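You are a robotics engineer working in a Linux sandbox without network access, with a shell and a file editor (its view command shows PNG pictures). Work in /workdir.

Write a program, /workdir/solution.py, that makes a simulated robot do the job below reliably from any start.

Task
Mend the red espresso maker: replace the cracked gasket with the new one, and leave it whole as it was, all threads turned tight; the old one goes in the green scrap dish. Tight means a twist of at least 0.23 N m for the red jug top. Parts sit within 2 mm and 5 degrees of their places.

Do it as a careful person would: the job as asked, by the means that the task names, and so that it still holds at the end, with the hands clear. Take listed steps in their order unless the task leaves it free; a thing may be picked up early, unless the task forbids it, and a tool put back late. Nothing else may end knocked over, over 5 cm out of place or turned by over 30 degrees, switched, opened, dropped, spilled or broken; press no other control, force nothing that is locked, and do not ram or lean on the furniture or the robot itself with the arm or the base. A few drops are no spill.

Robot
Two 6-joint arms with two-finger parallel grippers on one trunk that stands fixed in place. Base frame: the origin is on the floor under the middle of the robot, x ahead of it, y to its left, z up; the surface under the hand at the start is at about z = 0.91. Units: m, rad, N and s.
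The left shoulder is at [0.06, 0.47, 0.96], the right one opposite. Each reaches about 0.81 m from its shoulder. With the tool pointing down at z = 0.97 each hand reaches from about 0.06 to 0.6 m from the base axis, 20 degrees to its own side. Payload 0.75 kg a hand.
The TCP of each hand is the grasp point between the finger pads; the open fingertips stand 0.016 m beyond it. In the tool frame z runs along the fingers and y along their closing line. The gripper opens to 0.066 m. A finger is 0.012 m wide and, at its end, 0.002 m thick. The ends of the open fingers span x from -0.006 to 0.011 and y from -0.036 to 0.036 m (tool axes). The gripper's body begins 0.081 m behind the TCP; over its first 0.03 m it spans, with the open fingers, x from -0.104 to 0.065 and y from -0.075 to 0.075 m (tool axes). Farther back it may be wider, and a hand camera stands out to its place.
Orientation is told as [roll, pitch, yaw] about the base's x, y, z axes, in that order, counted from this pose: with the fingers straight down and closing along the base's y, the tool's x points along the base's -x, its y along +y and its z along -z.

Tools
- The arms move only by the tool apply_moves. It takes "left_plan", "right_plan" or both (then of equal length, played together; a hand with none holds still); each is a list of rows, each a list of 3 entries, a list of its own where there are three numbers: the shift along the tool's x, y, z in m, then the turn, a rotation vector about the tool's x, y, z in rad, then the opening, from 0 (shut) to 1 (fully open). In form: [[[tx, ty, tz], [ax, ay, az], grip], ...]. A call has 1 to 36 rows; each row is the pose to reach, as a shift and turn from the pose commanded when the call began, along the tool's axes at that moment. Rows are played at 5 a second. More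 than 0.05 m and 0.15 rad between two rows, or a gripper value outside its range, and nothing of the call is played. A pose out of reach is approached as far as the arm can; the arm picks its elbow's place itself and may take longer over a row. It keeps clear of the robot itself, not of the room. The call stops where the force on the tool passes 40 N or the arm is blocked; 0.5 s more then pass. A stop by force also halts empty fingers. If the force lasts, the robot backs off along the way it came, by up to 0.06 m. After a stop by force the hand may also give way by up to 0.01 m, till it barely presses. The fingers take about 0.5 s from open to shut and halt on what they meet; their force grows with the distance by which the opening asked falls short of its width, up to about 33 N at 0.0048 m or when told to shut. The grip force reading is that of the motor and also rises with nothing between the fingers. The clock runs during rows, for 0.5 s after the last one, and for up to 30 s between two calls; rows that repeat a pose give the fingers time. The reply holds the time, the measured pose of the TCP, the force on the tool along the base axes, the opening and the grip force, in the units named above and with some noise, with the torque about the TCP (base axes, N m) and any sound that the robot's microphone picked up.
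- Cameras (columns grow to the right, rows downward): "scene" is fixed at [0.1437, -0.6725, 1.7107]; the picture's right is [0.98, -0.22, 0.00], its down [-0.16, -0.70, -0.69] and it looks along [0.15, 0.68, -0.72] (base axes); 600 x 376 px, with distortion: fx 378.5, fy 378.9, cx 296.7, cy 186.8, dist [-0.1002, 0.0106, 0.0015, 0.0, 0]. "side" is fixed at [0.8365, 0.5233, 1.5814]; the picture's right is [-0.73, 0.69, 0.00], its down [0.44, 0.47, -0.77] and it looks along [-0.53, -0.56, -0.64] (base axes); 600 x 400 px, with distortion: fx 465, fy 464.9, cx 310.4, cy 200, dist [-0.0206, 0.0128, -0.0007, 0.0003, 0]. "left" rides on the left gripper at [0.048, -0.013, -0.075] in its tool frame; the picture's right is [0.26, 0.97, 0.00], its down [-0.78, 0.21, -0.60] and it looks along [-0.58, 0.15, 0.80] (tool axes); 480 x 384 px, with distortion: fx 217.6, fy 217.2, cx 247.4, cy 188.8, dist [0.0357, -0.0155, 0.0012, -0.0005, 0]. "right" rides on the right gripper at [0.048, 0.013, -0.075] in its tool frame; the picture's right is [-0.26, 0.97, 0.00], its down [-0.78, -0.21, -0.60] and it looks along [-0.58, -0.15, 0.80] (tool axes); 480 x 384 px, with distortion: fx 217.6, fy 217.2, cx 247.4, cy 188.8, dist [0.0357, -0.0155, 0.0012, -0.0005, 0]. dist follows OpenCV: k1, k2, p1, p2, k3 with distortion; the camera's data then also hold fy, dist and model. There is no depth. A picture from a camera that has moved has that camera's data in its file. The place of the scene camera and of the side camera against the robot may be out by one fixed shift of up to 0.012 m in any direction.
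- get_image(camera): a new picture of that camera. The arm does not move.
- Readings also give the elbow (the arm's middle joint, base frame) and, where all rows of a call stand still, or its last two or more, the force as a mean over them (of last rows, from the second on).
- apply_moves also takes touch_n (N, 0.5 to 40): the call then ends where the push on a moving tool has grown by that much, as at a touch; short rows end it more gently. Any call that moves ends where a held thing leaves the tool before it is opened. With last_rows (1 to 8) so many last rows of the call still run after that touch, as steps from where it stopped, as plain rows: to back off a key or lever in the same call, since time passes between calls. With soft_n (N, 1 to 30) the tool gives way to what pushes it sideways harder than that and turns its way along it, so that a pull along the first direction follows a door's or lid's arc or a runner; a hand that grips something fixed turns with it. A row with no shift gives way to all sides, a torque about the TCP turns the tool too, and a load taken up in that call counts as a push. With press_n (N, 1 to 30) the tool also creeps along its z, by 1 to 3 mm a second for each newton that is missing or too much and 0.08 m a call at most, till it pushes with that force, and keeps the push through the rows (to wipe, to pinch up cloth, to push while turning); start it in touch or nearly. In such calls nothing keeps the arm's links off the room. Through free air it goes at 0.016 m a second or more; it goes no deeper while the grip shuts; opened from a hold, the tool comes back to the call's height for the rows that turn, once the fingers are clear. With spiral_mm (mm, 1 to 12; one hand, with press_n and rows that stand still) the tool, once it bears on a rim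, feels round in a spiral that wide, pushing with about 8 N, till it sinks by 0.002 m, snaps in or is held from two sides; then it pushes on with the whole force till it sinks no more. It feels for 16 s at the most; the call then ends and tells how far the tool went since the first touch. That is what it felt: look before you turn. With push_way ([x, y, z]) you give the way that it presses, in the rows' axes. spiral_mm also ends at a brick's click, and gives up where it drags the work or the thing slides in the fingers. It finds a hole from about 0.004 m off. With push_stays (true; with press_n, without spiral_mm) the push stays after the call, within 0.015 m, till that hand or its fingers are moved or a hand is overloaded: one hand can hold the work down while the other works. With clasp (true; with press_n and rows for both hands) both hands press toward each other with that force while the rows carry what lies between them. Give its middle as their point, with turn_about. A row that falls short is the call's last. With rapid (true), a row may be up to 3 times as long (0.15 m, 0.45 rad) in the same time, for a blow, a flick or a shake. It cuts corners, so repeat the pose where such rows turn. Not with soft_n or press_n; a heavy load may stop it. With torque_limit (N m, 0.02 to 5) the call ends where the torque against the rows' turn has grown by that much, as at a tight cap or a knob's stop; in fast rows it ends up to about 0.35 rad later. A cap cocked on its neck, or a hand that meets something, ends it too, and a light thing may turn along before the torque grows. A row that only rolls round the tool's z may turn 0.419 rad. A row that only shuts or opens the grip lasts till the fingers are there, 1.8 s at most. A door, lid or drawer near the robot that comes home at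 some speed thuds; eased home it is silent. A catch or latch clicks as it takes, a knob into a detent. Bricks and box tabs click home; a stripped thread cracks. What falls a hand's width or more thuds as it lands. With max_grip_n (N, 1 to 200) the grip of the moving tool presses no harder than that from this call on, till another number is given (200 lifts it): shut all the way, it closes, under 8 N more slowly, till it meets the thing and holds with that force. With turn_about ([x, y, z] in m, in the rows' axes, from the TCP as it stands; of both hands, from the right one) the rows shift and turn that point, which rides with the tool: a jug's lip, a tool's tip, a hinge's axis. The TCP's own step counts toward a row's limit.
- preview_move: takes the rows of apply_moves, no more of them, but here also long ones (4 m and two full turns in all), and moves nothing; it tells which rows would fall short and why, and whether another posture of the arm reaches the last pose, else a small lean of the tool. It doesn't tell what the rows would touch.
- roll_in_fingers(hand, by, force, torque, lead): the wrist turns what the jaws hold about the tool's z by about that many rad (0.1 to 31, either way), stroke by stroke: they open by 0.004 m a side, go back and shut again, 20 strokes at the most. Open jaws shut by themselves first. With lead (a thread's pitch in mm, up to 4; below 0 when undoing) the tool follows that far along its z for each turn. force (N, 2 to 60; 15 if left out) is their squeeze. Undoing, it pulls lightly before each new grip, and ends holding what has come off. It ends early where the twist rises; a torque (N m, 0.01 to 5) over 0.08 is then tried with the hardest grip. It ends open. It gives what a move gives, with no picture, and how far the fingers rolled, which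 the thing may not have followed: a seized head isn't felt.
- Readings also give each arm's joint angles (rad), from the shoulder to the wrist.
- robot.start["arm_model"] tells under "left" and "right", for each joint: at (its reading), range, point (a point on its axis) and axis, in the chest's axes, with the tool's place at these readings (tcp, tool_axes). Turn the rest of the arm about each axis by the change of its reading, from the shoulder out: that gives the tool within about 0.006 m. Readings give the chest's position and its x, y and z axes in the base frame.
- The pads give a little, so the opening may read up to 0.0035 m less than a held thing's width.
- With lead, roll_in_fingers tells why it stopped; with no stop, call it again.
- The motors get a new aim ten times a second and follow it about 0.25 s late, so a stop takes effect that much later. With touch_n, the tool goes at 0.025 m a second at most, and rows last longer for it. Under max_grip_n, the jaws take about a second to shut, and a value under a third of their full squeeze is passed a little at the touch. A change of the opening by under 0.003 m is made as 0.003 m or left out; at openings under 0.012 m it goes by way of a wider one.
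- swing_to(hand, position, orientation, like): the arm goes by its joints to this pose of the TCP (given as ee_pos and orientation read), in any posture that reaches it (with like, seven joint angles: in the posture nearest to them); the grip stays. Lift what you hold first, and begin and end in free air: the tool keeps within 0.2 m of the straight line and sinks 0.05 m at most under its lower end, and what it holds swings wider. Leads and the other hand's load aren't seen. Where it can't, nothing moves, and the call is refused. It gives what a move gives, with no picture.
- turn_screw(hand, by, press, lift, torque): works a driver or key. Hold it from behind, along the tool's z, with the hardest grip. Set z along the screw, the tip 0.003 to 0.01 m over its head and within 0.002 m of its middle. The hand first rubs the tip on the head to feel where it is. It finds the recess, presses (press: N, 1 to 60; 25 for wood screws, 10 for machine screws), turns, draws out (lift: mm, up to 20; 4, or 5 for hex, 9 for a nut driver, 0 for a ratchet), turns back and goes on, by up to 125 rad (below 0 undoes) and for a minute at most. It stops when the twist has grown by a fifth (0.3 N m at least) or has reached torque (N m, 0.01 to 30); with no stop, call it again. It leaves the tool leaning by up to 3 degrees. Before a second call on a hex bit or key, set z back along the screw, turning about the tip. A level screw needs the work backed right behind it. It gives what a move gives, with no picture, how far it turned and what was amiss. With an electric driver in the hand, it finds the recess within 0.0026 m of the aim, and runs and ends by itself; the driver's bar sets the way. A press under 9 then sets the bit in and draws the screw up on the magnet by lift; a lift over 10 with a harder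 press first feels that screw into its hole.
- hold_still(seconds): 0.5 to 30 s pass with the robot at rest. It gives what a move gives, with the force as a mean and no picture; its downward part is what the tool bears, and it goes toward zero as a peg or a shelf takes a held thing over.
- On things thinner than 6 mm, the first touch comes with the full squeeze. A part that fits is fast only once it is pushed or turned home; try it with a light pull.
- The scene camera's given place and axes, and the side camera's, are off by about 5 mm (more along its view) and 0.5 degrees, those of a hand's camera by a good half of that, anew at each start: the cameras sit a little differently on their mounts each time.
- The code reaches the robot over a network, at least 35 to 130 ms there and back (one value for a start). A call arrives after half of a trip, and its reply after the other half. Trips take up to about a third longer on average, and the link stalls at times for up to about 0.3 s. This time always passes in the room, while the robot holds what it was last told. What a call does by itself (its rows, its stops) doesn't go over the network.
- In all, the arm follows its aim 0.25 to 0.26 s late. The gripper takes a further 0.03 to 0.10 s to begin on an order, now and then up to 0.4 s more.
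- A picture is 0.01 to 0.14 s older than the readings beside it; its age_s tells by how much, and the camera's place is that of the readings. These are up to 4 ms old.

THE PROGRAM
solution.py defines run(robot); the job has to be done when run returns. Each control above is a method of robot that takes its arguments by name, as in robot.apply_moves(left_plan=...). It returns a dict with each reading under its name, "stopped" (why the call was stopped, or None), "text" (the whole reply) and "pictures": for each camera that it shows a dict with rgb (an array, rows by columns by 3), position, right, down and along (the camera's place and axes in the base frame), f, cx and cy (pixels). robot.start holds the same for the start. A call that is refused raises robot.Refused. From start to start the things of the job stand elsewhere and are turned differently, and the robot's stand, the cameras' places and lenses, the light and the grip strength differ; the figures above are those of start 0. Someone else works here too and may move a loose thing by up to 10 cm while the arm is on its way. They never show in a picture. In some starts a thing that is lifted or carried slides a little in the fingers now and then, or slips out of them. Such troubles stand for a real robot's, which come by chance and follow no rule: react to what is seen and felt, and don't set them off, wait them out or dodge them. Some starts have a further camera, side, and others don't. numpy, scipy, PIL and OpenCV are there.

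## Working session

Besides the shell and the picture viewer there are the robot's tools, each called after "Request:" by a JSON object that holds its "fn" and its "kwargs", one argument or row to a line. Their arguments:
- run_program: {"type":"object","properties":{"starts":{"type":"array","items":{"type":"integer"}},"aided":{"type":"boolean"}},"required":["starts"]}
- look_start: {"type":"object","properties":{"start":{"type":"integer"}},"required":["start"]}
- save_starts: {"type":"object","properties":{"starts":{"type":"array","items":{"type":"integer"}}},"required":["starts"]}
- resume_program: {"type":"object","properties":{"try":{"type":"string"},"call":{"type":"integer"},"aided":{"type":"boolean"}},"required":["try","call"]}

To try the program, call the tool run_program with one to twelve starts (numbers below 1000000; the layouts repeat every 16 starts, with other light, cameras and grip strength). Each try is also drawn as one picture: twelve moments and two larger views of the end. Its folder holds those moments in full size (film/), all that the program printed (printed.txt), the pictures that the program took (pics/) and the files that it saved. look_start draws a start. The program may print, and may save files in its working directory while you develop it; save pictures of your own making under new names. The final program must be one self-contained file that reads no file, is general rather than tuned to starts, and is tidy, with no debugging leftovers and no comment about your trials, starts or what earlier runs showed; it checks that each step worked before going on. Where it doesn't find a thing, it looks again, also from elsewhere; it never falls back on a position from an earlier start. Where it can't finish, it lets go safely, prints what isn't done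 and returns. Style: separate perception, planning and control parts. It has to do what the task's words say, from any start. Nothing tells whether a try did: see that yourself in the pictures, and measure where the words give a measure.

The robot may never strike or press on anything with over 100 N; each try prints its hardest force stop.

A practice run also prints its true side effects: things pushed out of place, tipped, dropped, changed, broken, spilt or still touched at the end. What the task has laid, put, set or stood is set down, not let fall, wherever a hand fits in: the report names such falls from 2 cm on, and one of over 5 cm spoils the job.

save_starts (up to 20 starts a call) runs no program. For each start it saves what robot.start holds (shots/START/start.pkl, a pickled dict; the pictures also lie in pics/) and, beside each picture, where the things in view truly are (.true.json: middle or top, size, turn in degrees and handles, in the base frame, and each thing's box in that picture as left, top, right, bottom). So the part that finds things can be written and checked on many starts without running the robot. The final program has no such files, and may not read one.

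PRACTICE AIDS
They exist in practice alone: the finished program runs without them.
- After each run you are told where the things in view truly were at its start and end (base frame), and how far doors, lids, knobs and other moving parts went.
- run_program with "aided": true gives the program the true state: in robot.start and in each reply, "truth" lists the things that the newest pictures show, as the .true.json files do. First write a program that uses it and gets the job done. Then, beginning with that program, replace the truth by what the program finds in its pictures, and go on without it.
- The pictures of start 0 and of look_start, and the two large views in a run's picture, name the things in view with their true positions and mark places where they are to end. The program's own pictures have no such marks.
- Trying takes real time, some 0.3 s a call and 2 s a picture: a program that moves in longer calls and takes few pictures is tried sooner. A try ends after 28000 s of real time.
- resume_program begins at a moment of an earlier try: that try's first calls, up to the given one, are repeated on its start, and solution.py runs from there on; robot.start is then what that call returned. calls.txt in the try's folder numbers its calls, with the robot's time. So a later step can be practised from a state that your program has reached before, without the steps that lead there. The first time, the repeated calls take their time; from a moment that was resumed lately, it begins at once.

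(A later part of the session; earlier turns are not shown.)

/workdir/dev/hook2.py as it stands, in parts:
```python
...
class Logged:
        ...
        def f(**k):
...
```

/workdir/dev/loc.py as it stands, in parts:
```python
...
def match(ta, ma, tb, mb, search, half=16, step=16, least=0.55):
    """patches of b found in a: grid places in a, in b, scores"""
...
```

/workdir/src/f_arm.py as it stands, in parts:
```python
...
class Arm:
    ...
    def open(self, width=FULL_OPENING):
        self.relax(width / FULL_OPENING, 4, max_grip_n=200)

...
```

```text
464 VERDICT T [0.357, 0.059, 1.012] y-94.0 t0 [0.959, 1.066] T [0.355, 0.048, 0.939] y-64.0 t0 [0.91, 0.968] T [0.355, 0.048, 0.971] y-52.0 t0 [0.969, 0.973]  T [0.46, 0.187, 0.916] y-56.0 t0 [0.914, 0.917] T [0.461, 0.187, 0.919] y-12.0 t0 [0.91, 0.928]
464 == LOOSENING TEST
464 setup left (290.0 60.0 h0.0 t0.0 y69) 102.0000
464 carry jug left True (290.0 60.0 h0.0 t0.0 y37)
478 jug height -0.0004
495    not located right
498 holder 0.0636
512 crank 0.1200 0.3079 0.0632 T [0.3, 0.079, 1.012] y-140.0 t0 [0.959, 1.066] T [0.291, 0.071, 0.939] y-112.0 t0 [0.91, 0.968]
513 crank 0.2400 0.1153 0.0632 T [0.299, 0.08, 1.012] y-132.0 t0 [0.959, 1.066] T [0.291, 0.071, 0.939] y-112.0 t0 [0.91, 0.968]
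514 crank 0.3600 0.0592 0.0632 T [0.298, 0.081, 1.013] y-124.0 t0 [0.959, 1.066] T [0.291, 0.071, 0.939] y-112.0 t0 [0.91, 0.968]
520 == DONE pics 97 3706s
520 TIME 3706 cpu 216 {'swing_to': 197, 'get_image': 520, 'apply_moves': 1753}

start 6: the program ran to its end; ended at 861 s after 446 calls; force stops 0; side effects: none; picture: runs/043_start6/film.png
truly, at the start (base frame, m): two-cup boiler middle [0.346, 0.201, 0.939], turned -146.0 degrees; new gasket middle [0.325, 0.072, 0.932], turned -80.0 degrees; red jug top middle [0.355, 0.207, 1.013], turned -146.0 degrees; scrap top [0.339, 0.379, 0.914], turned 178.0 degrees; green scrap dish middle [0.339, 0.379, 0.919], turned 178.0 degrees; spares box middle [0.325, 0.072, 0.92], turned -80.0 degrees
truly, at the end (base frame, m): two-cup boiler middle [0.325, 0.211, 0.939], turned 180.0 degrees; new gasket middle [0.325, 0.211, 0.971], turned -76.0 degrees; red jug top middle [0.336, 0.209, 1.013], turned 172.0 degrees; cracked gasket middle [0.341, 0.379, 0.916], turned -158.0 degrees; scrap top [0.339, 0.379, 0.914], turned 178.0 degrees; green scrap dish middle [0.339, 0.379, 0.919], turned 178.0 degrees; pantry cupboard drawer middle [0.49, 0.385, 0.781], slid to 0.0 (shut 0.0, open 0.475); spares box middle [0.326, 0.072, 0.92], turned -80.0 degrees
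truly, parts that move: kitchen scale tare button slides from 0 (shut) to 2 (open) mm: -0 at the start, -0 to -0 on the way, -0 at the end; pantry cupboard drawer slides from 0 (shut) to 475 (open) mm: 0 at the start, 0 to 0 on the way, 0 at the end; top cutlery unit drawer slides from 0 (shut) to 475 (open) mm: 0 at the start, 0 to 0 on the way, 0 at the end
ank 0.7400 0.1109 0.0627 T [0.349, 0.205, 1.013] y-167.0 t0 [0.959, 1.066] T [0.338, 0.203, 0.939] y-180.0 t0 [0.91, 0.968]
347 crank 0.8400 0.0755 0.0627 T [0.349, 0.204, 1.013] y-174.0 t0 [0.959, 1.066] T [0.338, 0.203, 0.939] y-180.0 t0 [0.91, 0.968]
348 crank 0.9400 0.1227 0.0627 T [0.349, 0.203, 1.013] y-179.0 t0 [0.959, 1.066] T [0.338, 0.203, 0.939] y-180.0 t0 [0.91, 0.968]
349 crank 1.0400 0.0904 0.0627 T [0.349, 0.201, 1.013] y175.0 t0 [0.959, 1.066] T [0.338, 0.203, 0.939] y180.0 t0 [0.91, 0.968]
350 crank 1.1400 0.0379 0.0627 T [0.349, 0.2, 1.012] y170.0 t0 [0.959, 1.066] T [0.338, 0.203, 0.939] y180.0 t0 [0.91, 0.968]
351 crank 1.2400 0.0770 0.0627 T [0.349, 0.199, 1.012] y164.0 t0 [0.959, 1.066] T [0.338, 0.203, 0.939] y180.0 t0 [0.91, 0.968]
352 crank 1.3400 0.1701 0.0627 T [0.349, 0.198, 1.012] y160.0 t0 [0.959, 1.066] T [0.338, 0.203, 0.939] y180.0 t0 [0.91, 0.968]
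353 crank 1.4400 0.3122 0.0627 T [0.348, 0.197, 1.012] y155.0 t0 [0.959, 1.066] T [0.337, 0.202, 0.939] y179.0 t0 [0.91, 0.968]
354 crank 1.4800 0.4069 0.0626 T [0.347, 0.197, 1.012] y153.0 t0 [0.959, 1.066] T [0.337, 0.202, 0.939] y178.0 t0 [0.91, 0.968]
355 crank 1.5200 0.5220 0.0626 T [0.347, 0.196, 1.012] y152.0 t0 [0.959, 1.066] T [0.337, 0.202, 0.939] y177.0 t0 [0.91, 0.968]
356 crank 1.5600 0.5601 0.0624 T [0.346, 0.196, 1.012] y150.0 t0 [0.959, 1.066] T [0.336, 0.202, 0.939] y176.0 t0 [0.91, 0.968]
361 tight 0.5601 -31.5103 0.0000
361 == STEP 8 stand the pot where it stood pics 69 3169s clock 715.6000
361 carry jug left True (354.6 201.7 h0.0 t0.0 y34)
382 jug height -0.0001
386 VERDICT T [0.355, 0.208, 1.012] y-147.0 t0 [0.959, 1.066] T [0.345, 0.202, 0.939] y-121.0 t0 [0.91, 0.968] T [0.345, 0.202, 0.971] y-17.0 t0 [0.969, 0.973]  T [0.341, 0.379, 0.916] y-158.0 t0 [0.914, 0.917] T [0.339, 0.379, 0.919] y178.0 t0 [0.91, 0.928]
386 == LOOSENING TEST
386 setup left (335.0 210.0 h0.0 t0.0 y3) 36.0000
386 carry jug left True (335.0 210.0 h0.0 t0.0 y-29)
402 jug height -0.0004
425 holder 0.0630
438 crank 0.1200 0.3491 0.0626 T [0.335, 0.206, 1.012] y157.0 t0 [0.959, 1.066] T [0.325, 0.211, 0.939] y180.0 t0 [0.91, 0.968]
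439 crank 0.2400 0.1276 0.0626 T [0.336, 0.208, 1.012] y165.0 t0 [0.959, 1.066] T [0.325, 0.211, 0.939] y180.0 t0 [0.91, 0.968]
440 crank 0.3600 0.1599 0.0626 T [0.336, 0.209, 1.013] y172.0 t0 [0.959, 1.066] T [0.325, 0.211, 0.939] y180.0 t0 [0.91, 0.968]
446 == DONE pics 85 3445s
446 TIME 3445 cpu 220 {'swing_to': 255, 'get_image': 495, 'apply_moves': 1378}

start 7: the program ran to its end; ended at 178 s after 120 calls; force stops 0; side effects: none; picture: runs/043_start7/film.png
truly, at the start (base frame, m): two-cup boiler middle [0.421, 0.177, 0.939], turned -100.0 degrees; new gasket middle [0.447, -0.022, 0.932], turned -92.0 degrees; red jug top middle [0.423, 0.188, 1.013], turned -100.0 degrees; scrap top [0.556, 0.311, 0.914], turned -101.0 degrees; green scrap dish middle [0.556, 0.311, 0.919], turned -101.0 degrees; espresso cup middle [0.645, -0.32, 0.938], turned 150.0 degrees; spares box middle [0.447, -0.022, 0.92], turned -92.0 degrees
truly, at the end (base frame, m): two-cup boiler middle [0.415, 0.18, 0.939], turned -76.0 degrees; new gasket middle [0.447, -0.022, 0.932], turned -92.0 degrees; red jug top middle [0.404, 0.176, 1.018], turned 18.0 degrees; scrap top [0.556, 0.311, 0.914], turned -101.0 degrees; spares box middle [0.447, -0.022, 0.92], turned -92.0 degrees; green scrap dish middle [0.556, 0.311, 0.919], turned -101.0 degrees; kitchen scale tare button middle [0.664, 0.135, 0.929], slid to -0.0 (shut 0.0, open 0.002); pantry cupboard drawer middle [0.54, 0.235, 0.781], slid to 0.0 (shut 0.0, open 0.475); saucer middle [0.7, 0.0, 0.918], turned -90.0 degrees; kitchen scale middle [0.75, 0.19, 0.919], turned -90.0 degrees; top cutlery unit drawer middle [0.54, -0.198, 0.78], slid to 0.0 (shut 0.0, open 0.475); saucer middle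 [0.68, -0.14, 0.918], turned -90.0 degrees
truly, parts that move: kitchen scale tare button slides from 0 (shut) to 2 (open) mm: -0 at the start, -0 to -0 on the way, -0 at the end; pantry cupboard drawer slides from 0 (shut) to 475 (open) mm: 0 at the start, 0 to 0 on the way, 0 at the end; top cutlery unit drawer slides from 0 (shut) to 475 (open) mm: 0 at the start, 0 to 0 on the way, 0 at the end
0 == STEP 0 find the things pics 0 0s clock 0.0000
14 size 1.0051 0.9364
14 == STEP 1 take the jug off pics 7 45s clock 18.7000
14 setup left (425.2 178.4 h0.0 t0.0 y9) 42.0000
14 carry jug left True (425.2 178.4 h0.0 t0.0 y9)
30 jug height 0.0003
51 holder 0.0619
67 crank 0.1200 0.2797 0.0619 T [0.429, 0.179, 1.013] y-165.0 t0 [0.959, 1.067] T [0.418, 0.177, 0.939] y-171.0 t0 [0.91, 0.968]
68 crank 0.2400 0.2822 0.0619 T [0.429, 0.181, 1.013] y-158.0 t0 [0.96, 1.067] T [0.418, 0.177, 0.939] y-171.0 t0 [0.91, 0.968]
69 crank 0.3600 0.2598 0.0619 T [0.428, 0.182, 1.013] y-151.0 t0 [0.96, 1.067] T [0.418, 0.177, 0.939] y-171.0 t0 [0.91, 0.968]
70 crank 0.4800 0.0961 0.0619 T [0.427, 0.183, 1.013] y-143.0 t0 [0.96, 1.067] T [0.418, 0.177, 0.939] y-171.0 t0 [0.91, 0.968]
71 crank 0.7800 0.0697 0.0619 T [0.425, 0.186, 1.013] y-126.0 t0 [0.96, 1.067] T [0.418, 0.177, 0.939] y-171.0 t0 [0.91, 0.968]
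72 crank 1.0800 0.0203 0.0619 T [0.421, 0.187, 1.014] y-108.0 t0 [0.96, 1.067] T [0.418, 0.177, 0.939] y-171.0 t0 [0.91, 0.968]
73 crank 1.2500 0.0354 0.0619 T [0.42, 0.188, 1.014] y-99.0 t0 [0.96, 1.067] T [0.418, 0.177, 0.939] y-171.0 t0 [0.91, 0.968]
89 twirl 4.3872 0.0472 0.0015
101 twirl 4.3872 0.0685 -0.0009
104 band [-0.07 -0.06 -0.06 -0.06 -0.06 -0.07 -0.06 -0.06 -0.08 -0.1  -0.12 -0.09 -0.07 -0.07 -0.06 -0.06 -0.05 -0.06 -0.08]
120 == TROUBLE the boiler's valve is not to be found
  File "solution.py", line 2372, in persist
    return step()
  File "solution.py", line 2279, in take_jug_off
    self.read_valve(worker)
    ~~~~~~~~~~~~~~~^^^^^^^^
  File "solution.py", line 2248, in read_valve
    raise Trouble("the boiler's valve is not to be found")

120 TIME 401 cpu 24 {'swing_to': 78, 'get_image': 48, 'apply_moves': 245}

start 8: the program did not end by itself; ended at 319 s after 220 calls; force stops 0; side effects: none; picture: runs/043_start8/film.png
truly, at the start (base frame, m): two-cup boiler middle [0.347, 0.155, 0.939], turned -125.0 degrees; new gasket middle [0.32, -0.076, 0.932], turned -75.0 degrees; red jug top middle [0.354, 0.164, 1.013], turned -125.0 degrees; scrap top [0.455, 0.361, 0.914], turned -61.0 degrees; green scrap dish middle [0.455, 0.361, 0.919], turned -61.0 degrees; espresso cup middle [0.595, -0.32, 0.938], turned 150.0 degrees; pantry cupboard drawer middle [0.49, 0.235, 0.781], slid to 0.0 (shut 0.0, open 0.475); kitchen scale tare button middle [0.614, 0.135, 0.929], slid to -0.0 (shut 0.0, open 0.002)
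truly, at the end (base frame, m): two-cup boiler middle [0.342, 0.155, 0.939], turned -104.0 degrees; new gasket middle [0.343, 0.155, 0.971], turned -32.0 degrees; filter plate middle [0.343, 0.155, 0.974], turned -107.0 degrees; red jug top middle [0.324, 0.272, 0.963], turned -18.0 degrees; cracked gasket middle [0.456, 0.362, 0.916], turned -91.0 degrees; scrap top [0.455, 0.361, 0.914], turned -61.0 degrees; green scrap dish middle [0.455, 0.361, 0.919], turned -61.0 degrees; spares box middle [0.32, -0.073, 0.92], turned -76.0 degrees; kitchen scale tare button middle [0.614, 0.135, 0.929], slid to -0.0 (shut 0.0, open 0.002); pantry cupboard drawer middle [0.49, 0.235, 0.781], slid to 0.0 (shut 0.0, open 0.475); saucer middle [0.65, 0.0, 0.918], turned -90.0 degrees; espresso cup middle [0.595, -0.32, 0.938], turned 150.0 degrees; kitchen scale middle [0.7, 0.19, 0.919], turned -90.0 degrees
truly, parts that move: pantry cupboard drawer slides from 0 (shut) to 475 (open) mm: 0 at the start, 0 to 0 on the way, 0 at the end; kitchen scale tare button slides from 0 (shut) to 2 (open) mm: -0 at the start, -0 to -0 on the way, -0 at the end; top cutlery unit drawer slides from 0 (shut) to 475 (open) mm: 0 at the start, 0 to 0 on the way, 0 at the end; second cutlery unit drawer slides from 0 (shut) to 475 (open) mm: 0 at the start, 0 to 0 on the way, 0 at the end
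0 == STEP 0 find the things pics 0 0s clock 0.0000
14 size 1.0017 0.9364
14 == STEP 1 take the jug off pics 7 55s clock 18.7000
14 setup left (347.4 156.1 h0.0 t0.0 y56) 90.0000
28 holder 0.0624
39 crank 0.1200 0.3244 0.0624 T [0.352, 0.164, 1.013] y-118.0 t0 [0.959, 1.067] T [0.346, 0.154, 0.939] y-124.0 t0 [0.91, 0.968]
40 crank 0.2400 0.2462 0.0624 T [0.35, 0.165, 1.013] y-111.0 t0 [0.96, 1.067] T [0.346, 0.154, 0.939] y-125.0 t0 [0.91, 0.968]
41 crank 0.3600 0.1296 0.0624 T [0.349, 0.165, 1.013] y-104.0 t0 [0.96, 1.067] T [0.346, 0.154, 0.939] y-124.0 t0 [0.91, 0.968]
42 crank 0.4800 0.0768 0.0624 T [0.348, 0.165, 1.013] y-96.0 t0 [0.96, 1.067] T [0.346, 0.154, 0.939] y-125.0 t0 [0.91, 0.968]
43 crank 0.7800 0.0855 0.0624 T [0.344, 0.165, 1.013] y-79.0 t0 [0.96, 1.067] T [0.346, 0.154, 0.939] y-125.0 t0 [0.91, 0.968]
44 crank 1.0800 0.0777 0.0624 T [0.341, 0.164, 1.014] y-62.0 t0 [0.96, 1.067] T [0.346, 0.154, 0.939] y-125.0 t0 [0.91, 0.968]
45 crank 1.2500 0.1093 0.0624 T [0.339, 0.163, 1.014] y-52.0 t0 [0.96, 1.067] T [0.346, 0.154, 0.939] y-124.0 t0 [0.91, 0.968]
61 twirl 4.3900 0.1436 0.0025
73 twirl 4.3900 0.1418 0.0024
76 band [-0.07 -0.06 -0.04 -0.03 -0.04 -0.08 -0.05  0.09  0.4   0.59  0.48  0.24  0.05 -0.   -0.01 -0.04 -0.04  0.03  0.1 ]
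83 jug height 0.0006
87 == STEP 2 lay the filter plate aside pics 21 317s clock 130.7000
87 carry plate left True (455.0 210.0 h3.1 t0.0 y75)
109 == STEP 3 put the cracked gasket in the dish pics 25 369s clock 161.0000
123 pinch 0.0006 0.0620 0.0623 0.0043 13.2000
127 carry old gasket left True (456.0 365.0 h7.5 t0.0 y15)
150 == STEP 4 fit the new gasket pics 32 472s clock 219.9000
150 carry new gasket left True (342.8 156.4 h62.5 t0.0 y41)
175 == STEP 5 put the filter plate back pics 37 542s clock 255.8000
175 carry plate left True (342.7 156.1 h64.4 t0.0 y56)
206 centre 0.0562
215 centre 0.0562
218 == STEP 6 put the jug back pics 45 649s clock 317.1000

start 9: the program did not end by itself; ended at 375 s after 244 calls; force stops 0; side effects: sp gasket is still touched; picture: runs/043_start9/film.png
truly, at the start (base frame, m): two-cup boiler middle [0.398, 0.24, 0.939], turned -145.0 degrees; new gasket middle [0.511, -0.094, 0.932], turned -99.0 degrees; red jug top middle [0.407, 0.247, 1.013], turned -145.0 degrees; scrap top [0.521, 0.389, 0.914], turned -106.0 degrees; green scrap dish middle [0.521, 0.389, 0.919], turned -106.0 degrees; espresso cup middle [0.645, -0.32, 0.938], turned 150.0 degrees; pantry cupboard drawer middle [0.54, 0.235, 0.781], slid to 0.0 (shut 0.0, open 0.475)
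truly, at the end (base frame, m): two-cup boiler middle [0.355, 0.216, 0.939], turned -83.0 degrees; two-cup funnel middle [0.356, 0.215, 0.944], turned -84.0 degrees; new gasket middle [0.356, 0.213, 0.997], turned -71.0 degrees; filter plate middle [0.409, 0.108, 0.913], turned -95.0 degrees; red jug top middle [0.398, 0.299, 0.963], turned 11.0 degrees; cracked gasket middle [0.521, 0.389, 0.916], turned -56.0 degrees; scrap top [0.521, 0.389, 0.914], turned -106.0 degrees; green scrap dish middle [0.521, 0.389, 0.919], turned -106.0 degrees; pantry cupboard drawer middle [0.54, 0.235, 0.781], slid to 0.0 (shut 0.0, open 0.475); kitchen scale tare button middle [0.664, 0.135, 0.929], slid to -0.0 (shut 0.0, open 0.002); spares box middle [0.511, -0.094, 0.92], turned -99.0 degrees; kitchen scale middle [0.75, 0.19, 0.919], turned -90.0 degrees; saucer middle [0.7, 0.0, 0.918], turned -90.0 degrees
truly, parts that move: pantry cupboard drawer slides from 0 (shut) to 475 (open) mm: 0 at the start, 0 to 0 on the way, 0 at the end; kitchen scale tare button slides from 0 (shut) to 2 (open) mm: -0 at the start, -0 to -0 on the way, -0 at the end; top cutlery unit drawer slides from 0 (shut) to 475 (open) mm: 0 at the start, 0 to 0 on the way, 0 at the end; second cutlery unit drawer slides from 0 (shut) to 475 (open) mm: 0 at the start, 0 to 0 on the way, 0 at the end
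0 == STEP 0 find the things pics 0 0s clock 0.0000
14 size 0.9977 0.9273
14 == STEP 1 take the jug off pics 7 48s clock 18.5000
14 setup left (365.0 210.0 h0.0 t0.0 y57) 90.0000
14 carry jug left True (365.0 210.0 h0.0 t0.0 y57)
28 jug height 0.0004
52 holder 0.0617
63 crank 0.1200 0.2966 0.0617 T [0.368, 0.222, 1.013] y-117.0 t0 [0.959, 1.067] T [0.363, 0.212, 0.939] y-123.0 t0 [0.91, 0.968]
64 crank 0.2400 0.2040 0.0617 T [0.367, 0.222, 1.013] y-110.0 t0 [0.96, 1.067] T [0.363, 0.212, 0.939] y-123.0 t0 [0.91, 0.968]
65 crank 0.3600 0.2400 0.0617 T [0.366, 0.223, 1.013] y-103.0 t0 [0.96, 1.067] T [0.363, 0.212, 0.939] y-123.0 t0 [0.91, 0.968]
66 crank 0.4800 0.0427 0.0617 T [0.364, 0.223, 1.013] y-95.0 t0 [0.96, 1.067] T [0.363, 0.212, 0.939] y-123.0 t0 [0.91, 0.968]
67 crank 0.7800 0.0714 0.0617 T [0.361, 0.223, 1.013] y-78.0 t0 [0.96, 1.067] T [0.363, 0.212, 0.939] y-123.0 t0 [0.91, 0.968]
68 crank 1.0800 0.0927 0.0617 T [0.357, 0.222, 1.014] y-61.0 t0 [0.96, 1.067] T [0.363, 0.212, 0.939] y-123.0 t0 [0.91, 0.968]
69 crank 1.2500 0.0071 0.0617 T [0.356, 0.22, 1.014] y-51.0 t0 [0.96, 1.067] T [0.363, 0.212, 0.939] y-123.0 t0 [0.91, 0.968]
85 twirl 4.3868 0.0832 0.0019
97 twirl 4.3868 0.0828 0.0025
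100 band [-0.04 -0.04 -0.04 -0.04 -0.04 -0.04 -0.04 -0.04 -0.04 -0.04 -0.05 -0.07 -0.08 -0.06 -0.04 -0.02 -0.01  0.    0.02]
106 valve (359.8 212.7 h0.0 t0.0 y94) 175.7329
106 SETBACK the jug does not come off
116 twirl 3.4788 0.0751 -0.0006
128 twirl 3.4788 0.0755 -0.0004
131 band [-0.12 -0.11 -0.11 -0.1  -0.09 -0.12 -0.08  0.04  0.3   0.52  0.49  0.27  0.1   0.02  0.   -0.   -0.01 -0.01 -0.01]
138 jug height 0.0007
142 == STEP 2 lay the filter plate aside pics 32 460s clock 214.6000
142 carry plate left True (410.0 105.0 h3.1 t0.0 y75)
163    settle True 8 [-0.5  0.8 -0.6] mm [-0.2  0.8 -0. ] deg
167 == STEP 3 put the cracked gasket in the dish pics 36 525s clock 250.1000
180 pinch 0.0006 0.0618 0.0621 0.0045 13.1000
184 carry old gasket left True (522.0 389.0 h7.5 t0.0 y30)
204 == STEP 4 fit the new gasket pics 43 609s clock 302.9000
204 carry new gasket right False (410.0 0.0 h3.5 t0.0 y15)
217 SETBACK the fingers did not close rightly on the new gasket
217 carry new gasket right False (410.0 0.0 h3.5 t0.0 y15)
233 carry new gasket left True (356.4 213.0 h62.5 t0.0 y28)

start 10: the simulator could not run this start; take another

start 11: the program ran to its end; ended at 778 s after 437 calls; force stops 0; side effects: none; picture: runs/043_start11/film.png
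truly, at the start (base frame, m): two-cup boiler middle [0.363, 0.39, 0.939], turned -139.0 degrees; new gasket middle [0.381, 0.019, 0.932], turned -79.0 degrees; red jug top middle [0.372, 0.398, 1.013], turned -139.0 degrees; scrap top [0.367, 0.252, 0.914], turned 97.0 degrees; green scrap dish middle [0.367, 0.252, 0.919], turned 97.0 degrees; pantry cupboard drawer middle [0.49, 0.335, 0.781], slid to 0.0 (shut 0.0, open 0.475); kitchen scale tare button middle [0.614, 0.235, 0.929], slid to -0.0 (shut 0.0, open 0.002); espresso cup middle [0.595, -0.22, 0.938], turned 150.0 degrees
truly, at the end (base frame, m): two-cup boiler middle [0.31, 0.118, 0.939], turned -177.0 degrees; new gasket middle [0.309, 0.118, 0.971], turned -77.0 degrees; red jug top middle [0.319, 0.125, 1.013], turned -140.0 degrees; cracked gasket middle [0.37, 0.251, 0.916], turned -177.0 degrees; scrap top [0.367, 0.252, 0.914], turned 97.0 degrees; green scrap dish middle [0.367, 0.252, 0.919], turned 97.0 degrees; pantry cupboard drawer middle [0.49, 0.335, 0.781], slid to 0.0 (shut 0.0, open 0.475)
truly, parts that move: pantry cupboard drawer slides from 0 (shut) to 475 (open) mm: 0 at the start, 0 to 0 on the way, 0 at the end; kitchen scale tare button slides from 0 (shut) to 2 (open) mm: -0 at the start, -0 to -0 on the way, -0 at the end; top cutlery unit drawer slides from 0 (shut) to 475 (open) mm: 0 at the start, 0 to 0 on the way, 0 at the end

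340 crank 0.1000 0.0210 0.0631 T [0.318, 0.136, 1.013] y-124.0 t0 [0.96, 1.067] T [0.312, 0.127, 0.939] y177.0 t0 [0.91, 0.968]
341 crank 0.2000 0.0232 0.0631 T [0.319, 0.135, 1.013] y-129.0 t0 [0.96, 1.067] T [0.312, 0.127, 0.939] y177.0 t0 [0.91, 0.968]
342 crank 0.3000 0.0263 0.0631 T [0.32, 0.134, 1.013] y-137.0 t0 [0.96, 1.067] T [0.312, 0.127, 0.939] y177.0 t0 [0.91, 0.968]
343 crank 0.4000 0.0339 0.0631 T [0.321, 0.133, 1.013] y-142.0 t0 [0.96, 1.067] T [0.312, 0.127, 0.939] y177.0 t0 [0.91, 0.968]
344 crank 0.5000 0.0647 0.0631 T [0.321, 0.132, 1.013] y-148.0 t0 [0.959, 1.067] T [0.312, 0.127, 0.939] y177.0 t0 [0.91, 0.968]
345 crank 0.6000 0.0687 0.0631 T [0.322, 0.132, 1.013] y-152.0 t0 [0.959, 1.066] T [0.312, 0.127, 0.939] y177.0 t0 [0.91, 0.968]
346 crank 0.7000 0.0494 0.0631 T [0.322, 0.13, 1.013] y-158.0 t0 [0.959, 1.066] T [0.312, 0.126, 0.939] y177.0 t0 [0.91, 0.968]
347 crank 0.8000 0.0761 0.0631 T [0.323, 0.129, 1.013] y-164.0 t0 [0.959, 1.066] T [0.312, 0.126, 0.939] y177.0 t0 [0.91, 0.968]
348 crank 0.9000 0.1970 0.0631 T [0.323, 0.128, 1.013] y-168.0 t0 [0.959, 1.066] T [0.312, 0.126, 0.939] y177.0 t0 [0.91, 0.968]
349 crank 1.0000 0.5036 0.0626 T [0.325, 0.127, 1.013] y-172.0 t0 [0.959, 1.066] T [0.313, 0.126, 0.939] y174.0 t0 [0.91, 0.968]
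350 crank 1.0400 0.5933 0.0624 T [0.325, 0.127, 1.013] y-173.0 t0 [0.959, 1.066] T [0.313, 0.126, 0.939] y172.0 t0 [0.91, 0.968]
355 tight 0.5933 8.2014 0.0007
355 == STEP 8 stand the pot where it stood pics 70 3037s clock 634.2000
355 carry jug left True (368.2 390.9 h0.0 t0.0 y42)
372 jug height 0.0003
376 VERDICT T [0.371, 0.397, 1.013] y-139.0 t0 [0.959, 1.066] T [0.362, 0.39, 0.939] y-154.0 t0 [0.91, 0.968] T [0.362, 0.39, 0.971] y-54.0 t0 [0.969, 0.973]  T [0.37, 0.251, 0.916] y-177.0 t0 [0.914, 0.917] T [0.367, 0.252, 0.919] y97.0 t0 [0.91, 0.928]
376 == LOOSENING TEST
376 setup left (320.0 120.0 h0.0 t0.0 y9) 42.0000
376 carry jug left True (320.0 120.0 h0.1 t0.0 y17)
392 jug height 0.0000
416 holder 0.0627
429 crank 0.1200 0.0942 0.0626 T [0.32, 0.124, 1.013] y-155.0 t0 [0.959, 1.066] T [0.31, 0.119, 0.939] y-178.0 t0 [0.91, 0.968]
430 crank 0.2400 0.0946 0.0626 T [0.32, 0.125, 1.013] y-148.0 t0 [0.959, 1.066] T [0.31, 0.119, 0.939] y-178.0 t0 [0.91, 0.968]
431 crank 0.3600 0.0758 0.0626 T [0.319, 0.126, 1.013] y-141.0 t0 [0.959, 1.067] T [0.31, 0.119, 0.939] y-178.0 t0 [0.91, 0.968]
437 == DONE pics 86 3349s
437 TIME 3349 cpu 234 {'swing_to': 181, 'get_image': 171, 'apply_moves': 1331}

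start 12: the program ran to its end; ended at 549 s after 274 calls; force stops 0; side effects: none; picture: runs/043_start12/film.png
truly, at the start (base frame, m): two-cup boiler middle [0.404, -0.144, 0.939], turned -147.0 degrees; new gasket middle [0.372, -0.017, 0.932], turned -110.0 degrees; red jug top middle [0.414, -0.138, 1.013], turned -147.0 degrees; scrap top [0.462, 0.298, 0.914], turned -154.0 degrees; green scrap dish middle [0.462, 0.298, 0.919], turned -154.0 degrees
truly, at the end (base frame, m): two-cup boiler middle [0.391, -0.16, 0.939], turned -35.0 degrees; new gasket middle [0.372, -0.017, 0.932], turned -110.0 degrees; red jug top middle [0.382, -0.154, 1.017], turned -30.0 degrees; scrap top [0.462, 0.298, 0.914], turned -154.0 degrees; spares box middle [0.372, -0.017, 0.92], turned -110.0 degrees; espresso cup middle [0.595, -0.27, 0.938], turned 150.0 degrees; saucer middle [0.63, -0.09, 0.918], turned -90.0 degrees; top cutlery unit drawer middle [0.49, -0.148, 0.78], slid to 0.0 (shut 0.0, open 0.475); green scrap dish middle [0.462, 0.298, 0.919], turned -154.0 degrees; teaspoon middle [0.68, -0.175, 0.917], turned 5.0 degrees; espresso cup middle [0.7, -0.28, 0.938], turned 110.0 degrees; saucer middle [0.65, 0.05, 0.918], turned -90.0 degrees; kitchen scale tare button middle [0.614, 0.185, 0.929], slid to -0.0 (shut 0.0, open 0.002)
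truly, parts that move: pantry cupboard drawer slides from 0 (shut) to 475 (open) mm: 0 at the start, 0 to 0 on the way, 0 at the end; kitchen scale tare button slides from 0 (shut) to 2 (open) mm: -0 at the start, -0 to -0 on the way, -0 at the end; top cutlery unit drawer slides from 0 (shut) to 475 (open) mm: 0 at the start, 0 to 0 on the way, 0 at the end; second cutlery unit drawer slides from 0 (shut) to 475 (open) mm: 0 at the start, 0 to 0 on the way, 0 at the end
2074 0.0627 T [0.407, -0.155, 1.013] y148.0 t0 [0.96, 1.067] T [0.397, -0.148, 0.939] y130.0 t0 [0.91, 0.968]
83 crank 0.4800 0.0821 0.0627 T [0.407, -0.153, 1.013] y156.0 t0 [0.96, 1.067] T [0.397, -0.148, 0.939] y130.0 t0 [0.91, 0.968]
84 crank 0.7800 0.0325 0.0627 T [0.408, -0.15, 1.013] y173.0 t0 [0.96, 1.067] T [0.397, -0.148, 0.939] y130.0 t0 [0.91, 0.968]
85 crank 1.0800 0.0521 0.0627 T [0.408, -0.146, 1.014] y-169.0 t0 [0.96, 1.067] T [0.397, -0.148, 0.939] y130.0 t0 [0.91, 0.968]
86 crank 1.2500 0.0539 0.0627 T [0.408, -0.144, 1.014] y-160.0 t0 [0.96, 1.067] T [0.397, -0.148, 0.939] y130.0 t0 [0.91, 0.968]
102 twirl 4.3894 0.0690 0.0024
116 twirl 4.3894 0.0739 -0.0016
119 band [-0.    0.    0.    0.    0.    0.    0.   -0.   -0.01 -0.01 -0.03 -0.04  0.03  0.03  0.04  0.06 -0.   -0.02 -0.01]
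129 valve (391.7 -150.5 h0.0 t0.0 y146) 5.5498
129 setup right (391.7 -150.5 h0.0 t0.0 y-63) -30.0000
129 carry jug right True (391.7 -150.5 h0.1 t0.0 y-57)
147 jug height 0.0043
153 jug height 0.0004
155 SETBACK the jug does not come to stand
155 setup right (392.3 -152.3 h0.0 t0.0 y-63) -30.0000
155 carry jug right True (392.3 -152.3 h0.1 t0.0 y-57)
169 jug height 0.0048
175 jug height 0.0004
177 SETBACK the jug does not come to stand
177 setup right (391.6 -152.8 h0.0 t0.0 y-63) -30.0000
177 carry jug right True (391.6 -152.8 h0.1 t0.0 y-57)
191 jug height 0.0048
197 jug height 0.0009
199 SETBACK the jug does not come to stand
199 setup right (390.1 -155.6 h0.0 t0.0 y-63) -30.0000
199 carry jug right True (390.1 -155.6 h0.1 t0.0 y-57)
217 jug height 0.0048
223 jug height 0.0002
225 SETBACK the jug does not come to stand
225 setup right (388.8 -160.9 h0.0 t0.0 y-69) -36.0000
225 carry jug right True (388.8 -160.9 h0.1 t0.0 y-63)
243 jug height 0.0039
249 jug height 0.0002
251 SETBACK the jug does not come to stand
251 setup right (387.5 -161.6 h0.0 t0.0 y-69) -36.0000
251 carry jug right True (387.5 -161.6 h0.1 t0.0 y-63)
266 jug height 0.0042
272 jug height 0.0001
274 SETBACK the jug does not come to stand
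274 == TROUBLE the jug does not come to stand
  File "solution.py", line 2030, in deliver
    self._lay(arm, target, support == "boiler")
    ~~~~~~~~~^^^^^^^^^^^^^^^^^^^^^^^^^^^^^^^^^^
  File "solution.py", line 2010, in _lay
    self._stand(arm, target)
    ~~~~~~~~~~~^^^^^^^^^^^^^
  File "solution.py", line 2021, in _stand
    raise Setback("the jug does not come to stand")

274 TIME 2884 cpu 199 {'swing_to': 100, 'get_image': 435, 'apply_moves': 1037}

start 13: the simulator could not run this start; take another

start 14: the program ran to its end; ended at 1016 s after 549 calls; force stops 0; side effects: none; picture: runs/043_start14/film.png
truly, at the start (base frame, m): two-cup boiler middle [0.406, 0.102, 0.939], turned -99.0 degrees; new gasket middle [0.387, -0.057, 0.932], turned -70.0 degrees; red jug top middle [0.408, 0.113, 1.013], turned -99.0 degrees; scrap top [0.509, 0.399, 0.914], turned -81.0 degrees; green scrap dish middle [0.509, 0.399, 0.919], turned -81.0 degrees; spares box middle [0.387, -0.057, 0.92], turned -70.0 degrees; kitchen scale tare button middle [0.614, 0.185, 0.929], slid to -0.0 (shut 0.0, open 0.002); espresso cup middle [0.595, -0.27, 0.938], turned 150.0 degrees; pantry cupboard drawer middle [0.49, 0.285, 0.781], slid to 0.0 (shut 0.0, open 0.475)
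truly, at the end (base frame, m): two-cup boiler middle [0.383, 0.135, 0.939], turned -175.0 degrees; new gasket middle [0.383, 0.134, 0.971], turned -154.0 degrees; red jug top middle [0.395, 0.135, 1.013], turned -179.0 degrees; cracked gasket middle [0.509, 0.4, 0.916], turned -1.0 degrees; scrap top [0.509, 0.399, 0.914], turned -81.0 degrees; green scrap dish middle [0.509, 0.399, 0.919], turned -81.0 degrees; espresso cup middle [0.595, -0.27, 0.938], turned 150.0 degrees
truly, parts that move: kitchen scale tare button slides from 0 (shut) to 2 (open) mm: -0 at the start, -0 to -0 on the way, -0 at the end; pantry cupboard drawer slides from 0 (shut) to 475 (open) mm: 0 at the start, 0 to 0 on the way, 0 at the end; top cutlery unit drawer slides from 0 (shut) to 475 (open) mm: 0 at the start, 0 to 0 on the way, 0 at the end; second cutlery unit drawer slides from 0 (shut) to 475 (open) mm: 0 at the start, 0 to 0 on the way, 0 at the end
39] y-170.0 t0 [0.91, 0.968]
455 crank 0.8000 0.0594 0.0619 T [0.388, 0.148, 1.013] y-155.0 t0 [0.959, 1.066] T [0.378, 0.143, 0.939] y-170.0 t0 [0.91, 0.968]
456 crank 0.9000 0.0470 0.0619 T [0.389, 0.147, 1.013] y-162.0 t0 [0.959, 1.066] T [0.378, 0.143, 0.939] y-170.0 t0 [0.91, 0.968]
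457 crank 1.0000 0.0333 0.0619 T [0.389, 0.146, 1.013] y-167.0 t0 [0.959, 1.066] T [0.378, 0.143, 0.939] y-170.0 t0 [0.91, 0.968]
458 crank 1.1000 0.0541 0.0619 T [0.389, 0.144, 1.013] y-172.0 t0 [0.959, 1.066] T [0.378, 0.143, 0.939] y-170.0 t0 [0.91, 0.968]
459 crank 1.2000 0.0386 0.0619 T [0.389, 0.143, 1.012] y-180.0 t0 [0.959, 1.066] T [0.378, 0.143, 0.939] y-170.0 t0 [0.91, 0.968]
460 crank 1.3000 0.0532 0.0619 T [0.389, 0.142, 1.012] y176.0 t0 [0.959, 1.066] T [0.378, 0.143, 0.939] y-170.0 t0 [0.91, 0.968]
461 crank 1.4000 0.1523 0.0619 T [0.389, 0.141, 1.012] y172.0 t0 [0.959, 1.066] T [0.378, 0.143, 0.939] y-170.0 t0 [0.91, 0.968]
462 crank 1.5000 0.2761 0.0619 T [0.389, 0.14, 1.012] y167.0 t0 [0.959, 1.066] T [0.378, 0.143, 0.939] y-170.0 t0 [0.91, 0.968]
463 crank 1.5400 0.3425 0.0619 T [0.389, 0.14, 1.012] y165.0 t0 [0.959, 1.066] T [0.378, 0.143, 0.939] y-171.0 t0 [0.91, 0.968]
464 crank 1.5800 0.5169 0.0619 T [0.389, 0.139, 1.012] y164.0 t0 [0.959, 1.066] T [0.378, 0.143, 0.939] y-171.0 t0 [0.91, 0.968]
465 crank 1.6200 0.5704 0.0619 T [0.387, 0.138, 1.012] y162.0 t0 [0.959, 1.066] T [0.377, 0.142, 0.939] y-172.0 t0 [0.91, 0.968]
470 tight 0.5704 -30.5802 -0.0004
470 == STEP 8 stand the pot where it stood pics 90 3498s clock 882.5000
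470 carry jug left True (403.8 103.7 h0.0 t0.0 y82)
487 jug height -0.0002
491 VERDICT T [0.405, 0.114, 1.012] y-99.0 t0 [0.959, 1.066] T [0.403, 0.102, 0.939] y-73.0 t0 [0.91, 0.968] T [0.404, 0.102, 0.971] y-52.0 t0 [0.969, 0.973]   T [0.509, 0.399, 0.919] y-81.0 t0 [0.91, 0.928]
491 == LOOSENING TEST
491 setup left (380.0 135.0 h0.0 t0.0 y9) 42.0000
491 carry jug left True (380.0 135.0 h0.0 t0.0 y-22)
507 jug height -0.0001
528 holder 0.0623
541 crank 0.1200 0.1822 0.0623 T [0.395, 0.132, 1.012] y167.0 t0 [0.959, 1.066] T [0.383, 0.135, 0.939] y-176.0 t0 [0.91, 0.968]
542 crank 0.2400 0.0842 0.0623 T [0.395, 0.133, 1.012] y174.0 t0 [0.959, 1.066] T [0.383, 0.135, 0.939] y-176.0 t0 [0.91, 0.968]
543 crank 0.3600 0.1419 0.0623 T [0.395, 0.135, 1.013] y-179.0 t0 [0.959, 1.066] T [0.383, 0.135, 0.939] y-176.0 t0 [0.91, 0.968]
549 == DONE pics 106 3771s
549 TIME 3771 cpu 226 {'swing_to': 781, 'get_image': 209, 'apply_moves': 1500}
```

```bash
cd /workdir; free -m; cat /sys/fs/cgroup/memory.max 2>/dev/null; nproc; for s in 1 2 5 6 11 14; do echo "== $s"; grep -v "crank\|band" runs/043_start$s/printed.txt | cut -c1-130 | sed -n '3,200p' | grep -v "STEP\|jug height -\?0.000" | sed '/VERDICT/,$d'; done
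```

```text
               total        used        free      shared  buff/cache   available
Mem:            3984         353        3357          13         499        3630
Swap:              0           0           0
2
== 1
14 setup left (380.0 135.0 h0.0 t0.0 y81) 114.0000
14 carry jug left True (380.0 135.0 h0.0 t0.0 y81)
57 holder 0.0629
91 twirl 4.3864 0.0804 0.0020
104 twirl 4.3864 0.1344 0.0020
118 carry plate left True (470.0 225.0 h3.1 t0.0 y90)
153 pinch 0.0006 0.0621 0.0623 0.0048 13.1000
157 carry old gasket left True (438.0 407.0 h7.5 t0.0 y15)
178 carry new gasket left True (376.1 143.4 h62.5 t0.0 y15)
201 carry plate left True (376.8 142.2 h64.4 t0.0 y75)
235    settle True 13 [-0.2  0.   0.6] mm [-0.1 -0.3  0. ] deg
246 centre 0.0569
256 centre 0.0569
261 valve (375.9 143.6 h0.0 t0.0 y90) None
261 carry jug left True (375.9 143.6 h6.0 t0.0 y-56)
302 twirl -4.5761 0.0894 -0.0033
314 twirl -4.5761 0.1354 -0.0032
319 valve (373.6 145.1 h0.0 t0.0 y82) 57.5107
319 setup left (373.6 145.1 h0.0 t0.0 y82) 108.0000
337 holder 0.0629
364 tight 0.6910 21.8667 0.0007
364 carry jug left True (377.9 116.6 h0.0 t0.0 y144)
== 2
14 setup left (356.9 190.2 h0.0 t0.0 y15) 48.0000
14 carry jug left True (356.9 190.2 h0.0 t0.0 y15)
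50 holder 0.0620
84 twirl 4.3915 0.1026 0.0026
100 twirl 4.3915 0.1012 0.0023
115 carry plate left True (500.0 420.0 h3.1 t0.0 y60)
146 pinch 0.0006 0.0620 0.0620 0.0036 13.4000
147 STOPPED stopped in row 7 (left hand): the held thing left the tool; the commanded pose is now the measured one
153 pinch 0.0009 0.0617 0.0620 0.0040 13.3000
157 carry old gasket left True (363.0 347.0 h7.5 t0.0 y30)
174 carry new gasket left True (351.0 190.3 h62.5 t0.0 y15)
187 SETBACK the fingers did not close rightly on the new gasket
187 carry new gasket left True (351.0 190.3 h62.5 t0.0 y15)
211 carry plate left True (350.6 190.2 h64.4 t0.0 y15)
244 centre 0.0568
256 centre 0.0568
261 valve (350.7 191.5 h0.0 t0.0 y20) None
261 carry jug left True (350.7 191.5 h6.0 t0.0 y-126)
284    settle True 9 [ 0.1 -0.1  0. ] mm [ 0.2  0.1 -0. ] deg
303 twirl -4.5761 0.1316 -0.0034
315 twirl -4.5761 0.1328 -0.0031
320 valve (348.8 191.0 h0.0 t0.0 y16) 55.3741
320 setup left (348.8 191.0 h0.0 t0.0 y16) 42.0000
340 holder 0.0627
365 tight 0.5604 10.0891 0.0004
365 carry jug left True (356.9 190.3 h0.0 t0.0 y64)
== 5
14 setup left (290.0 60.0 h0.0 t0.0 y69) 102.0000
14 carry jug left True (290.0 60.0 h0.0 t0.0 y69)
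49    not located right
53 holder 0.0622
91 twirl 4.3894 0.0805 0.0014
103 twirl 4.3894 0.0381 0.0008
112 valve (290.3 68.8 h0.0 t0.0 y95) 175.9030
112 SETBACK the jug does not come off
122 twirl 3.4773 0.1030 -0.0006
138 twirl 3.4773 0.0894 -0.0003
152 carry plate left True (470.0 330.0 h3.1 t0.0 y120)
200    settle True 17 [-0.5 -0.2  0.2] mm [ 0.4  0.2 -0. ] deg
201 pinch 0.0006 0.0621 0.0622 0.0037 12.8000
202 STOPPED stopped in row 3 (left hand): the held thing left the tool; the commanded pose is now the measured one
213 pinch 0.0009 0.0615 0.0615 0.0044 13.4000
217 carry old gasket left True (459.0 182.0 h7.5 t0.0 y105)
231    settle True 7 [-0.2 -0.4  0.1] mm [ 0.5 -0.9 -0. ] deg
242 carry new gasket right True (286.2 72.0 h62.5 t0.0 y23)
269    settle True 9 [-0.1  0.4  0.4] mm [ 0.3  0.1 -0.1] deg
273 carry plate left True (285.8 73.3 h64.4 t0.0 y83)
307 centre 0.0564
316 centre 0.0564
321 valve (285.4 73.1 h0.0 t0.0 y105) None
321 carry jug left True (285.4 73.1 h6.0 t0.0 y-41)
338 jug height 0.0021
356 twirl -4.5761 0.0353 -0.0034
368 twirl -4.5761 0.1005 -0.0031
373 valve (283.8 74.9 h0.0 t0.0 y98) 52.8903
373 setup left (283.8 74.9 h0.0 t0.0 y69) 102.0000
373 carry jug left True (283.8 74.9 h0.6 t0.0 y122)
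409    not located right
412 holder 0.0626
442 tight 0.5566 -32.4938 0.0008
442 carry jug left True (355.8 40.1 h0.0 t0.0 y86)
== 6
14 setup left (354.6 201.7 h0.0 t0.0 y-3) 30.0000
14 carry jug left True (354.6 201.7 h0.0 t0.0 y-3)
54 holder 0.0630
90 twirl 4.3877 0.1269 0.0025
102 twirl 4.3877 0.1395 0.0021
117 carry plate left True (500.0 405.0 h3.1 t0.0 y30)
150 pinch 0.0006 0.0618 0.0622 0.0045 13.4000
154 carry old gasket left True (348.0 380.0 h7.5 t0.0 y15)
173 carry new gasket left True (344.7 200.6 h62.5 t0.0 y10)
195 carry plate left True (346.5 201.8 h64.4 t0.0 y-5)
233    settle False 20 [-0.  -0.2  1.1] mm [-0.1 -0.   0.1] deg
245 centre 0.0568
255 centre 0.0565
260 valve (345.2 201.9 h0.0 t0.0 y5) None
260 carry jug left True (345.2 201.9 h6.0 t0.0 y-141)
295 twirl -4.5761 0.0867 -0.0032
307 twirl -4.5761 0.0751 -0.0035
312 valve (344.0 201.2 h0.0 t0.0 y2) 54.8535
312 setup left (344.0 201.2 h0.0 t0.0 y2) 30.0000
327 holder 0.0632
361 tight 0.5601 -31.5103 0.0000
361 carry jug left True (354.6 201.7 h0.0 t0.0 y34)
== 11
14 setup left (320.0 120.0 h0.0 t0.0 y9) 42.0000
14 carry jug left True (320.0 120.0 h0.0 t0.0 y9)
49 holder 0.0624
82 twirl 4.3890 0.1118 0.0026
94 twirl 4.3890 0.1120 0.0023
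109 carry plate left True (425.0 120.0 h3.1 t0.0 y15)
144    settle True 7 [ 0.3 -0.5  0.1] mm [0.2 0.1 0. ] deg
145 STOPPED stopped in row 3 (left hand): the held thing left the tool; the commanded pose is now the measured one
146 pinch 0.0006 0.0620 0.0645 0.0000 9.3000
152 pinch 0.0009 0.0615 0.0622 0.0045 10.1000
156 carry old gasket left True (375.0 251.0 h7.5 t0.0 y0)
178 carry new gasket left True (318.6 121.2 h62.5 t0.0 y9)
205 carry plate left True (318.7 121.3 h64.4 t0.0 y9)
236 centre 0.0566
245 centre 0.0567
250 valve (319.1 123.6 h0.0 t0.0 y10) None
250 carry jug left True (319.1 123.6 h6.0 t0.0 y-136)
277    settle True 12 [ 0.4 -0.1 -0.2] mm [-0.   0.3 -0.1] deg
279 jug height 0.0011
294 twirl -4.5761 0.0581 -0.0031
306 twirl -4.5761 0.0986 -0.0030
311 valve (318.0 124.4 h0.0 t0.0 y-3) 64.5564
311 setup left (318.0 124.4 h0.0 t0.0 y-3) 24.0000
324    not located right
328 holder 0.0631
355 tight 0.5933 8.2014 0.0007
355 carry jug left True (368.2 390.9 h0.0 t0.0 y42)
== 14
14 setup left (380.0 135.0 h0.0 t0.0 y9) 42.0000
14 carry jug left True (380.0 135.0 h0.0 t0.0 y9)
54 holder 0.0619
88 twirl 4.3897 0.1484 -0.0000
102 twirl 4.3897 0.0930 0.0003
117 valve (372.8 139.3 h0.0 t0.0 y150) 50.9287
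117 setup left (372.8 139.3 h0.0 t0.0 y9) 42.0000
117 carry jug left True (372.8 139.3 h0.6 t0.0 y60)
137 jug height 0.0046
145 SETBACK the jug does not come to stand
158 twirl 4.5680 0.1423 0.0013
170 twirl 4.5680 0.0662 -0.0010
184 carry plate left True (350.0 390.0 h3.1 t0.0 y-180)
212 pinch 0.0006 0.0619 0.0623 0.0034 13.3000
213 STOPPED stopped in row 1 (left hand): the held thing left the tool; the commanded pose is now the measured one
224 pinch 0.0009 0.0618 0.0619 0.0038 12.0000
225 STOPPED stopped in row 3 (left hand): the held thing left the tool; the commanded pose is now the measured one
232 pinch 0.0012 0.0612 0.0615 0.0038 13.0000
238 pinch 0.0015 0.0611 0.0619 0.0046 13.2000
242 carry old gasket left True (504.0 404.0 h7.5 t0.0 y-180)
262 carry new gasket left True (379.9 144.9 h62.5 t0.0 y58)
287 carry plate left True (380.1 144.1 h64.4 t0.0 y148)
317 centre 0.0559
326 centre 0.0559
331 valve (379.3 144.9 h0.0 t0.0 y147) None
331 carry jug left True (379.3 144.9 h6.0 t0.0 y1)
370 twirl -4.5761 0.1131 -0.0033
387    settle True 8 [-0.1 -0.2  0.3] mm [-0.1 -0.1 -0.1] deg
389 twirl -4.5761 0.1219 -0.0032
394 valve (376.5 145.4 h0.0 t0.0 y139) 59.2065
394 setup left (376.5 145.4 h0.0 t0.0 y9) 42.0000
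394 carry jug left True (376.5 145.4 h0.7 t0.0 y68)
434 holder 0.0619
470 tight 0.5704 -30.5802 -0.0004
470 carry jug left True (403.8 103.7 h0.0 t0.0 y82)
```

```bash
cd /workdir; cat > dev/ck.py <<'E'
import re,sys,glob
for run in sys.argv[1:]:
    print('==',run); out=[]; last=None
    for l in open(sorted(glob.glob('/workdir/runs/%s*'%run),key=len)[0]+'/printed.txt'):
        m=re.match(r'(\d+) crank (\S+) (\S+) (\S+) T \[.*, (\S+)\] y(\S+) t(\d+) \[(\S+), (\S+)\] T \[.*?\] y(\S+)',l)
        if m:
            n=int(m[1])
            if last and n>last+2: print(' '.join(out)); out=[]
            last=n; tw=(float(m[6])-float(m[10])+90)%360-90
            out.append('%d:%.2f(%d%d%d)'%(tw,float(m[3]),round(float(m[8])*1000)%10,round(float(m[5])*1000)%10,round(float(m[9])*1000)%10))
    print(' '.join(out))
E
python3 dev/ck.py 042_start3 042_start4 043_start1 043_start2 043_start5 043_start6 043_start11 043_start14 041
```

```text
== 042_start3
6:0.32(037) 14:0.24(037) 21:0.21(037) 29:0.09(037) 46:0.02(037) 63:0.11(047) 72:0.14(047)
50:0.16(037) 33:0.01(936) 28:0.58(936)
== 042_start4
7:0.24(937) 14:0.15(037) 21:0.20(037) 30:0.03(037) 46:0.04(037) 63:0.06(047) 73:0.08(047)
51:0.17(037) 43:0.11(037) 39:0.32(937) 38:0.53(937) 39:0.64(937)
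== 043_start1
6:0.35(937) 14:0.24(937) 21:0.20(037) 29:0.04(037) 46:0.07(037) 63:0.05(047) 73:0.03(047)
53:0.17(037) 49:0.20(037) 43:0.25(937) 38:0.29(937) 37:0.37(937) 34:0.32(936) 33:0.34(937) 33:0.38(937) 33:0.48(937) 33:0.54(937) 33:0.69(937)
36:0.37(937) 42:0.26(037) 49:0.17(037)
== 043_start2
4:0.39(937) 12:0.22(037) 19:0.17(037) 27:0.06(037) 46:0.01(037) 61:0.07(047) 71:0.17(047)
48:0.04(037) 42:0.05(037) 37:0.09(037) 31:0.09(936) 25:0.01(936) 19:0.08(936) 15:0.13(936) 15:0.52(937) 16:0.56(936)
24:0.11(936) 31:0.08(936) 38:0.04(037)
== 043_start5
7:0.30(937) 13:0.30(037) 20:0.26(037) 28:0.07(037) 45:0.14(037) 62:0.13(047) 72:0.09(047)
47:0.06(037) 40:0.03(037) 35:0.04(037) 29:0.06(936) 24:0.07(936) 18:0.11(936) 12:0.07(936) 6:0.05(936) 1:0.08(936) -5:0.09(936) -11:0.05(936) -16:0.09(926) -22:0.15(926) -27:0.21(926) -29:0.42(926) -30:0.56(926)
-28:0.31(926) -20:0.12(926) -12:0.06(936)
== 043_start6
6:0.28(937) 13:0.16(937) 20:0.23(037) 27:0.14(037) 45:0.08(037) 62:0.15(047) 72:0.06(047)
49:0.19(037) 42:0.12(037) 39:0.27(937) 36:0.09(937) 30:0.10(936) 24:0.04(936) 19:0.12(936) 13:0.11(936) 6:0.08(936) 1:0.12(936) -5:0.09(936) -10:0.04(926) -16:0.08(926) -20:0.17(926) -24:0.31(926) -25:0.41(926) -25:0.52(926) -26:0.56(926)
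-23:0.35(926) -15:0.13(926) -8:0.16(936)
== 043_start11
5:0.33(937) 13:0.24(037) 20:0.13(037) 29:0.07(037) 45:0.13(037) 62:0.10(047) 72:0.08(047)
59:0.02(037) 54:0.02(037) 46:0.03(037) 41:0.03(037) 35:0.06(937) 31:0.07(936) 25:0.05(936) 19:0.08(936) 15:0.20(936) 14:0.50(936) 15:0.59(936)
23:0.09(936) 30:0.09(936) 37:0.08(937)
== 043_start14
6:0.31(937) 14:0.17(037) 21:0.10(037) 28:0.08(037) 45:0.14(037) 63:0.05(047) 72:0.11(047)
52:0.07(037) 48:0.05(037) 38:0.05(037) 35:0.02(936) 30:0.05(936) 26:0.10(936) 20:0.06(936) 15:0.06(936) 8:0.05(936) 3:0.03(936) -2:0.05(936) -10:0.04(926) -14:0.05(926) -18:0.15(926) -23:0.28(926) -24:0.34(926) -25:0.52(926) -26:0.57(926)
-17:0.18(926) -10:0.08(926) -3:0.14(936)
== 041
```

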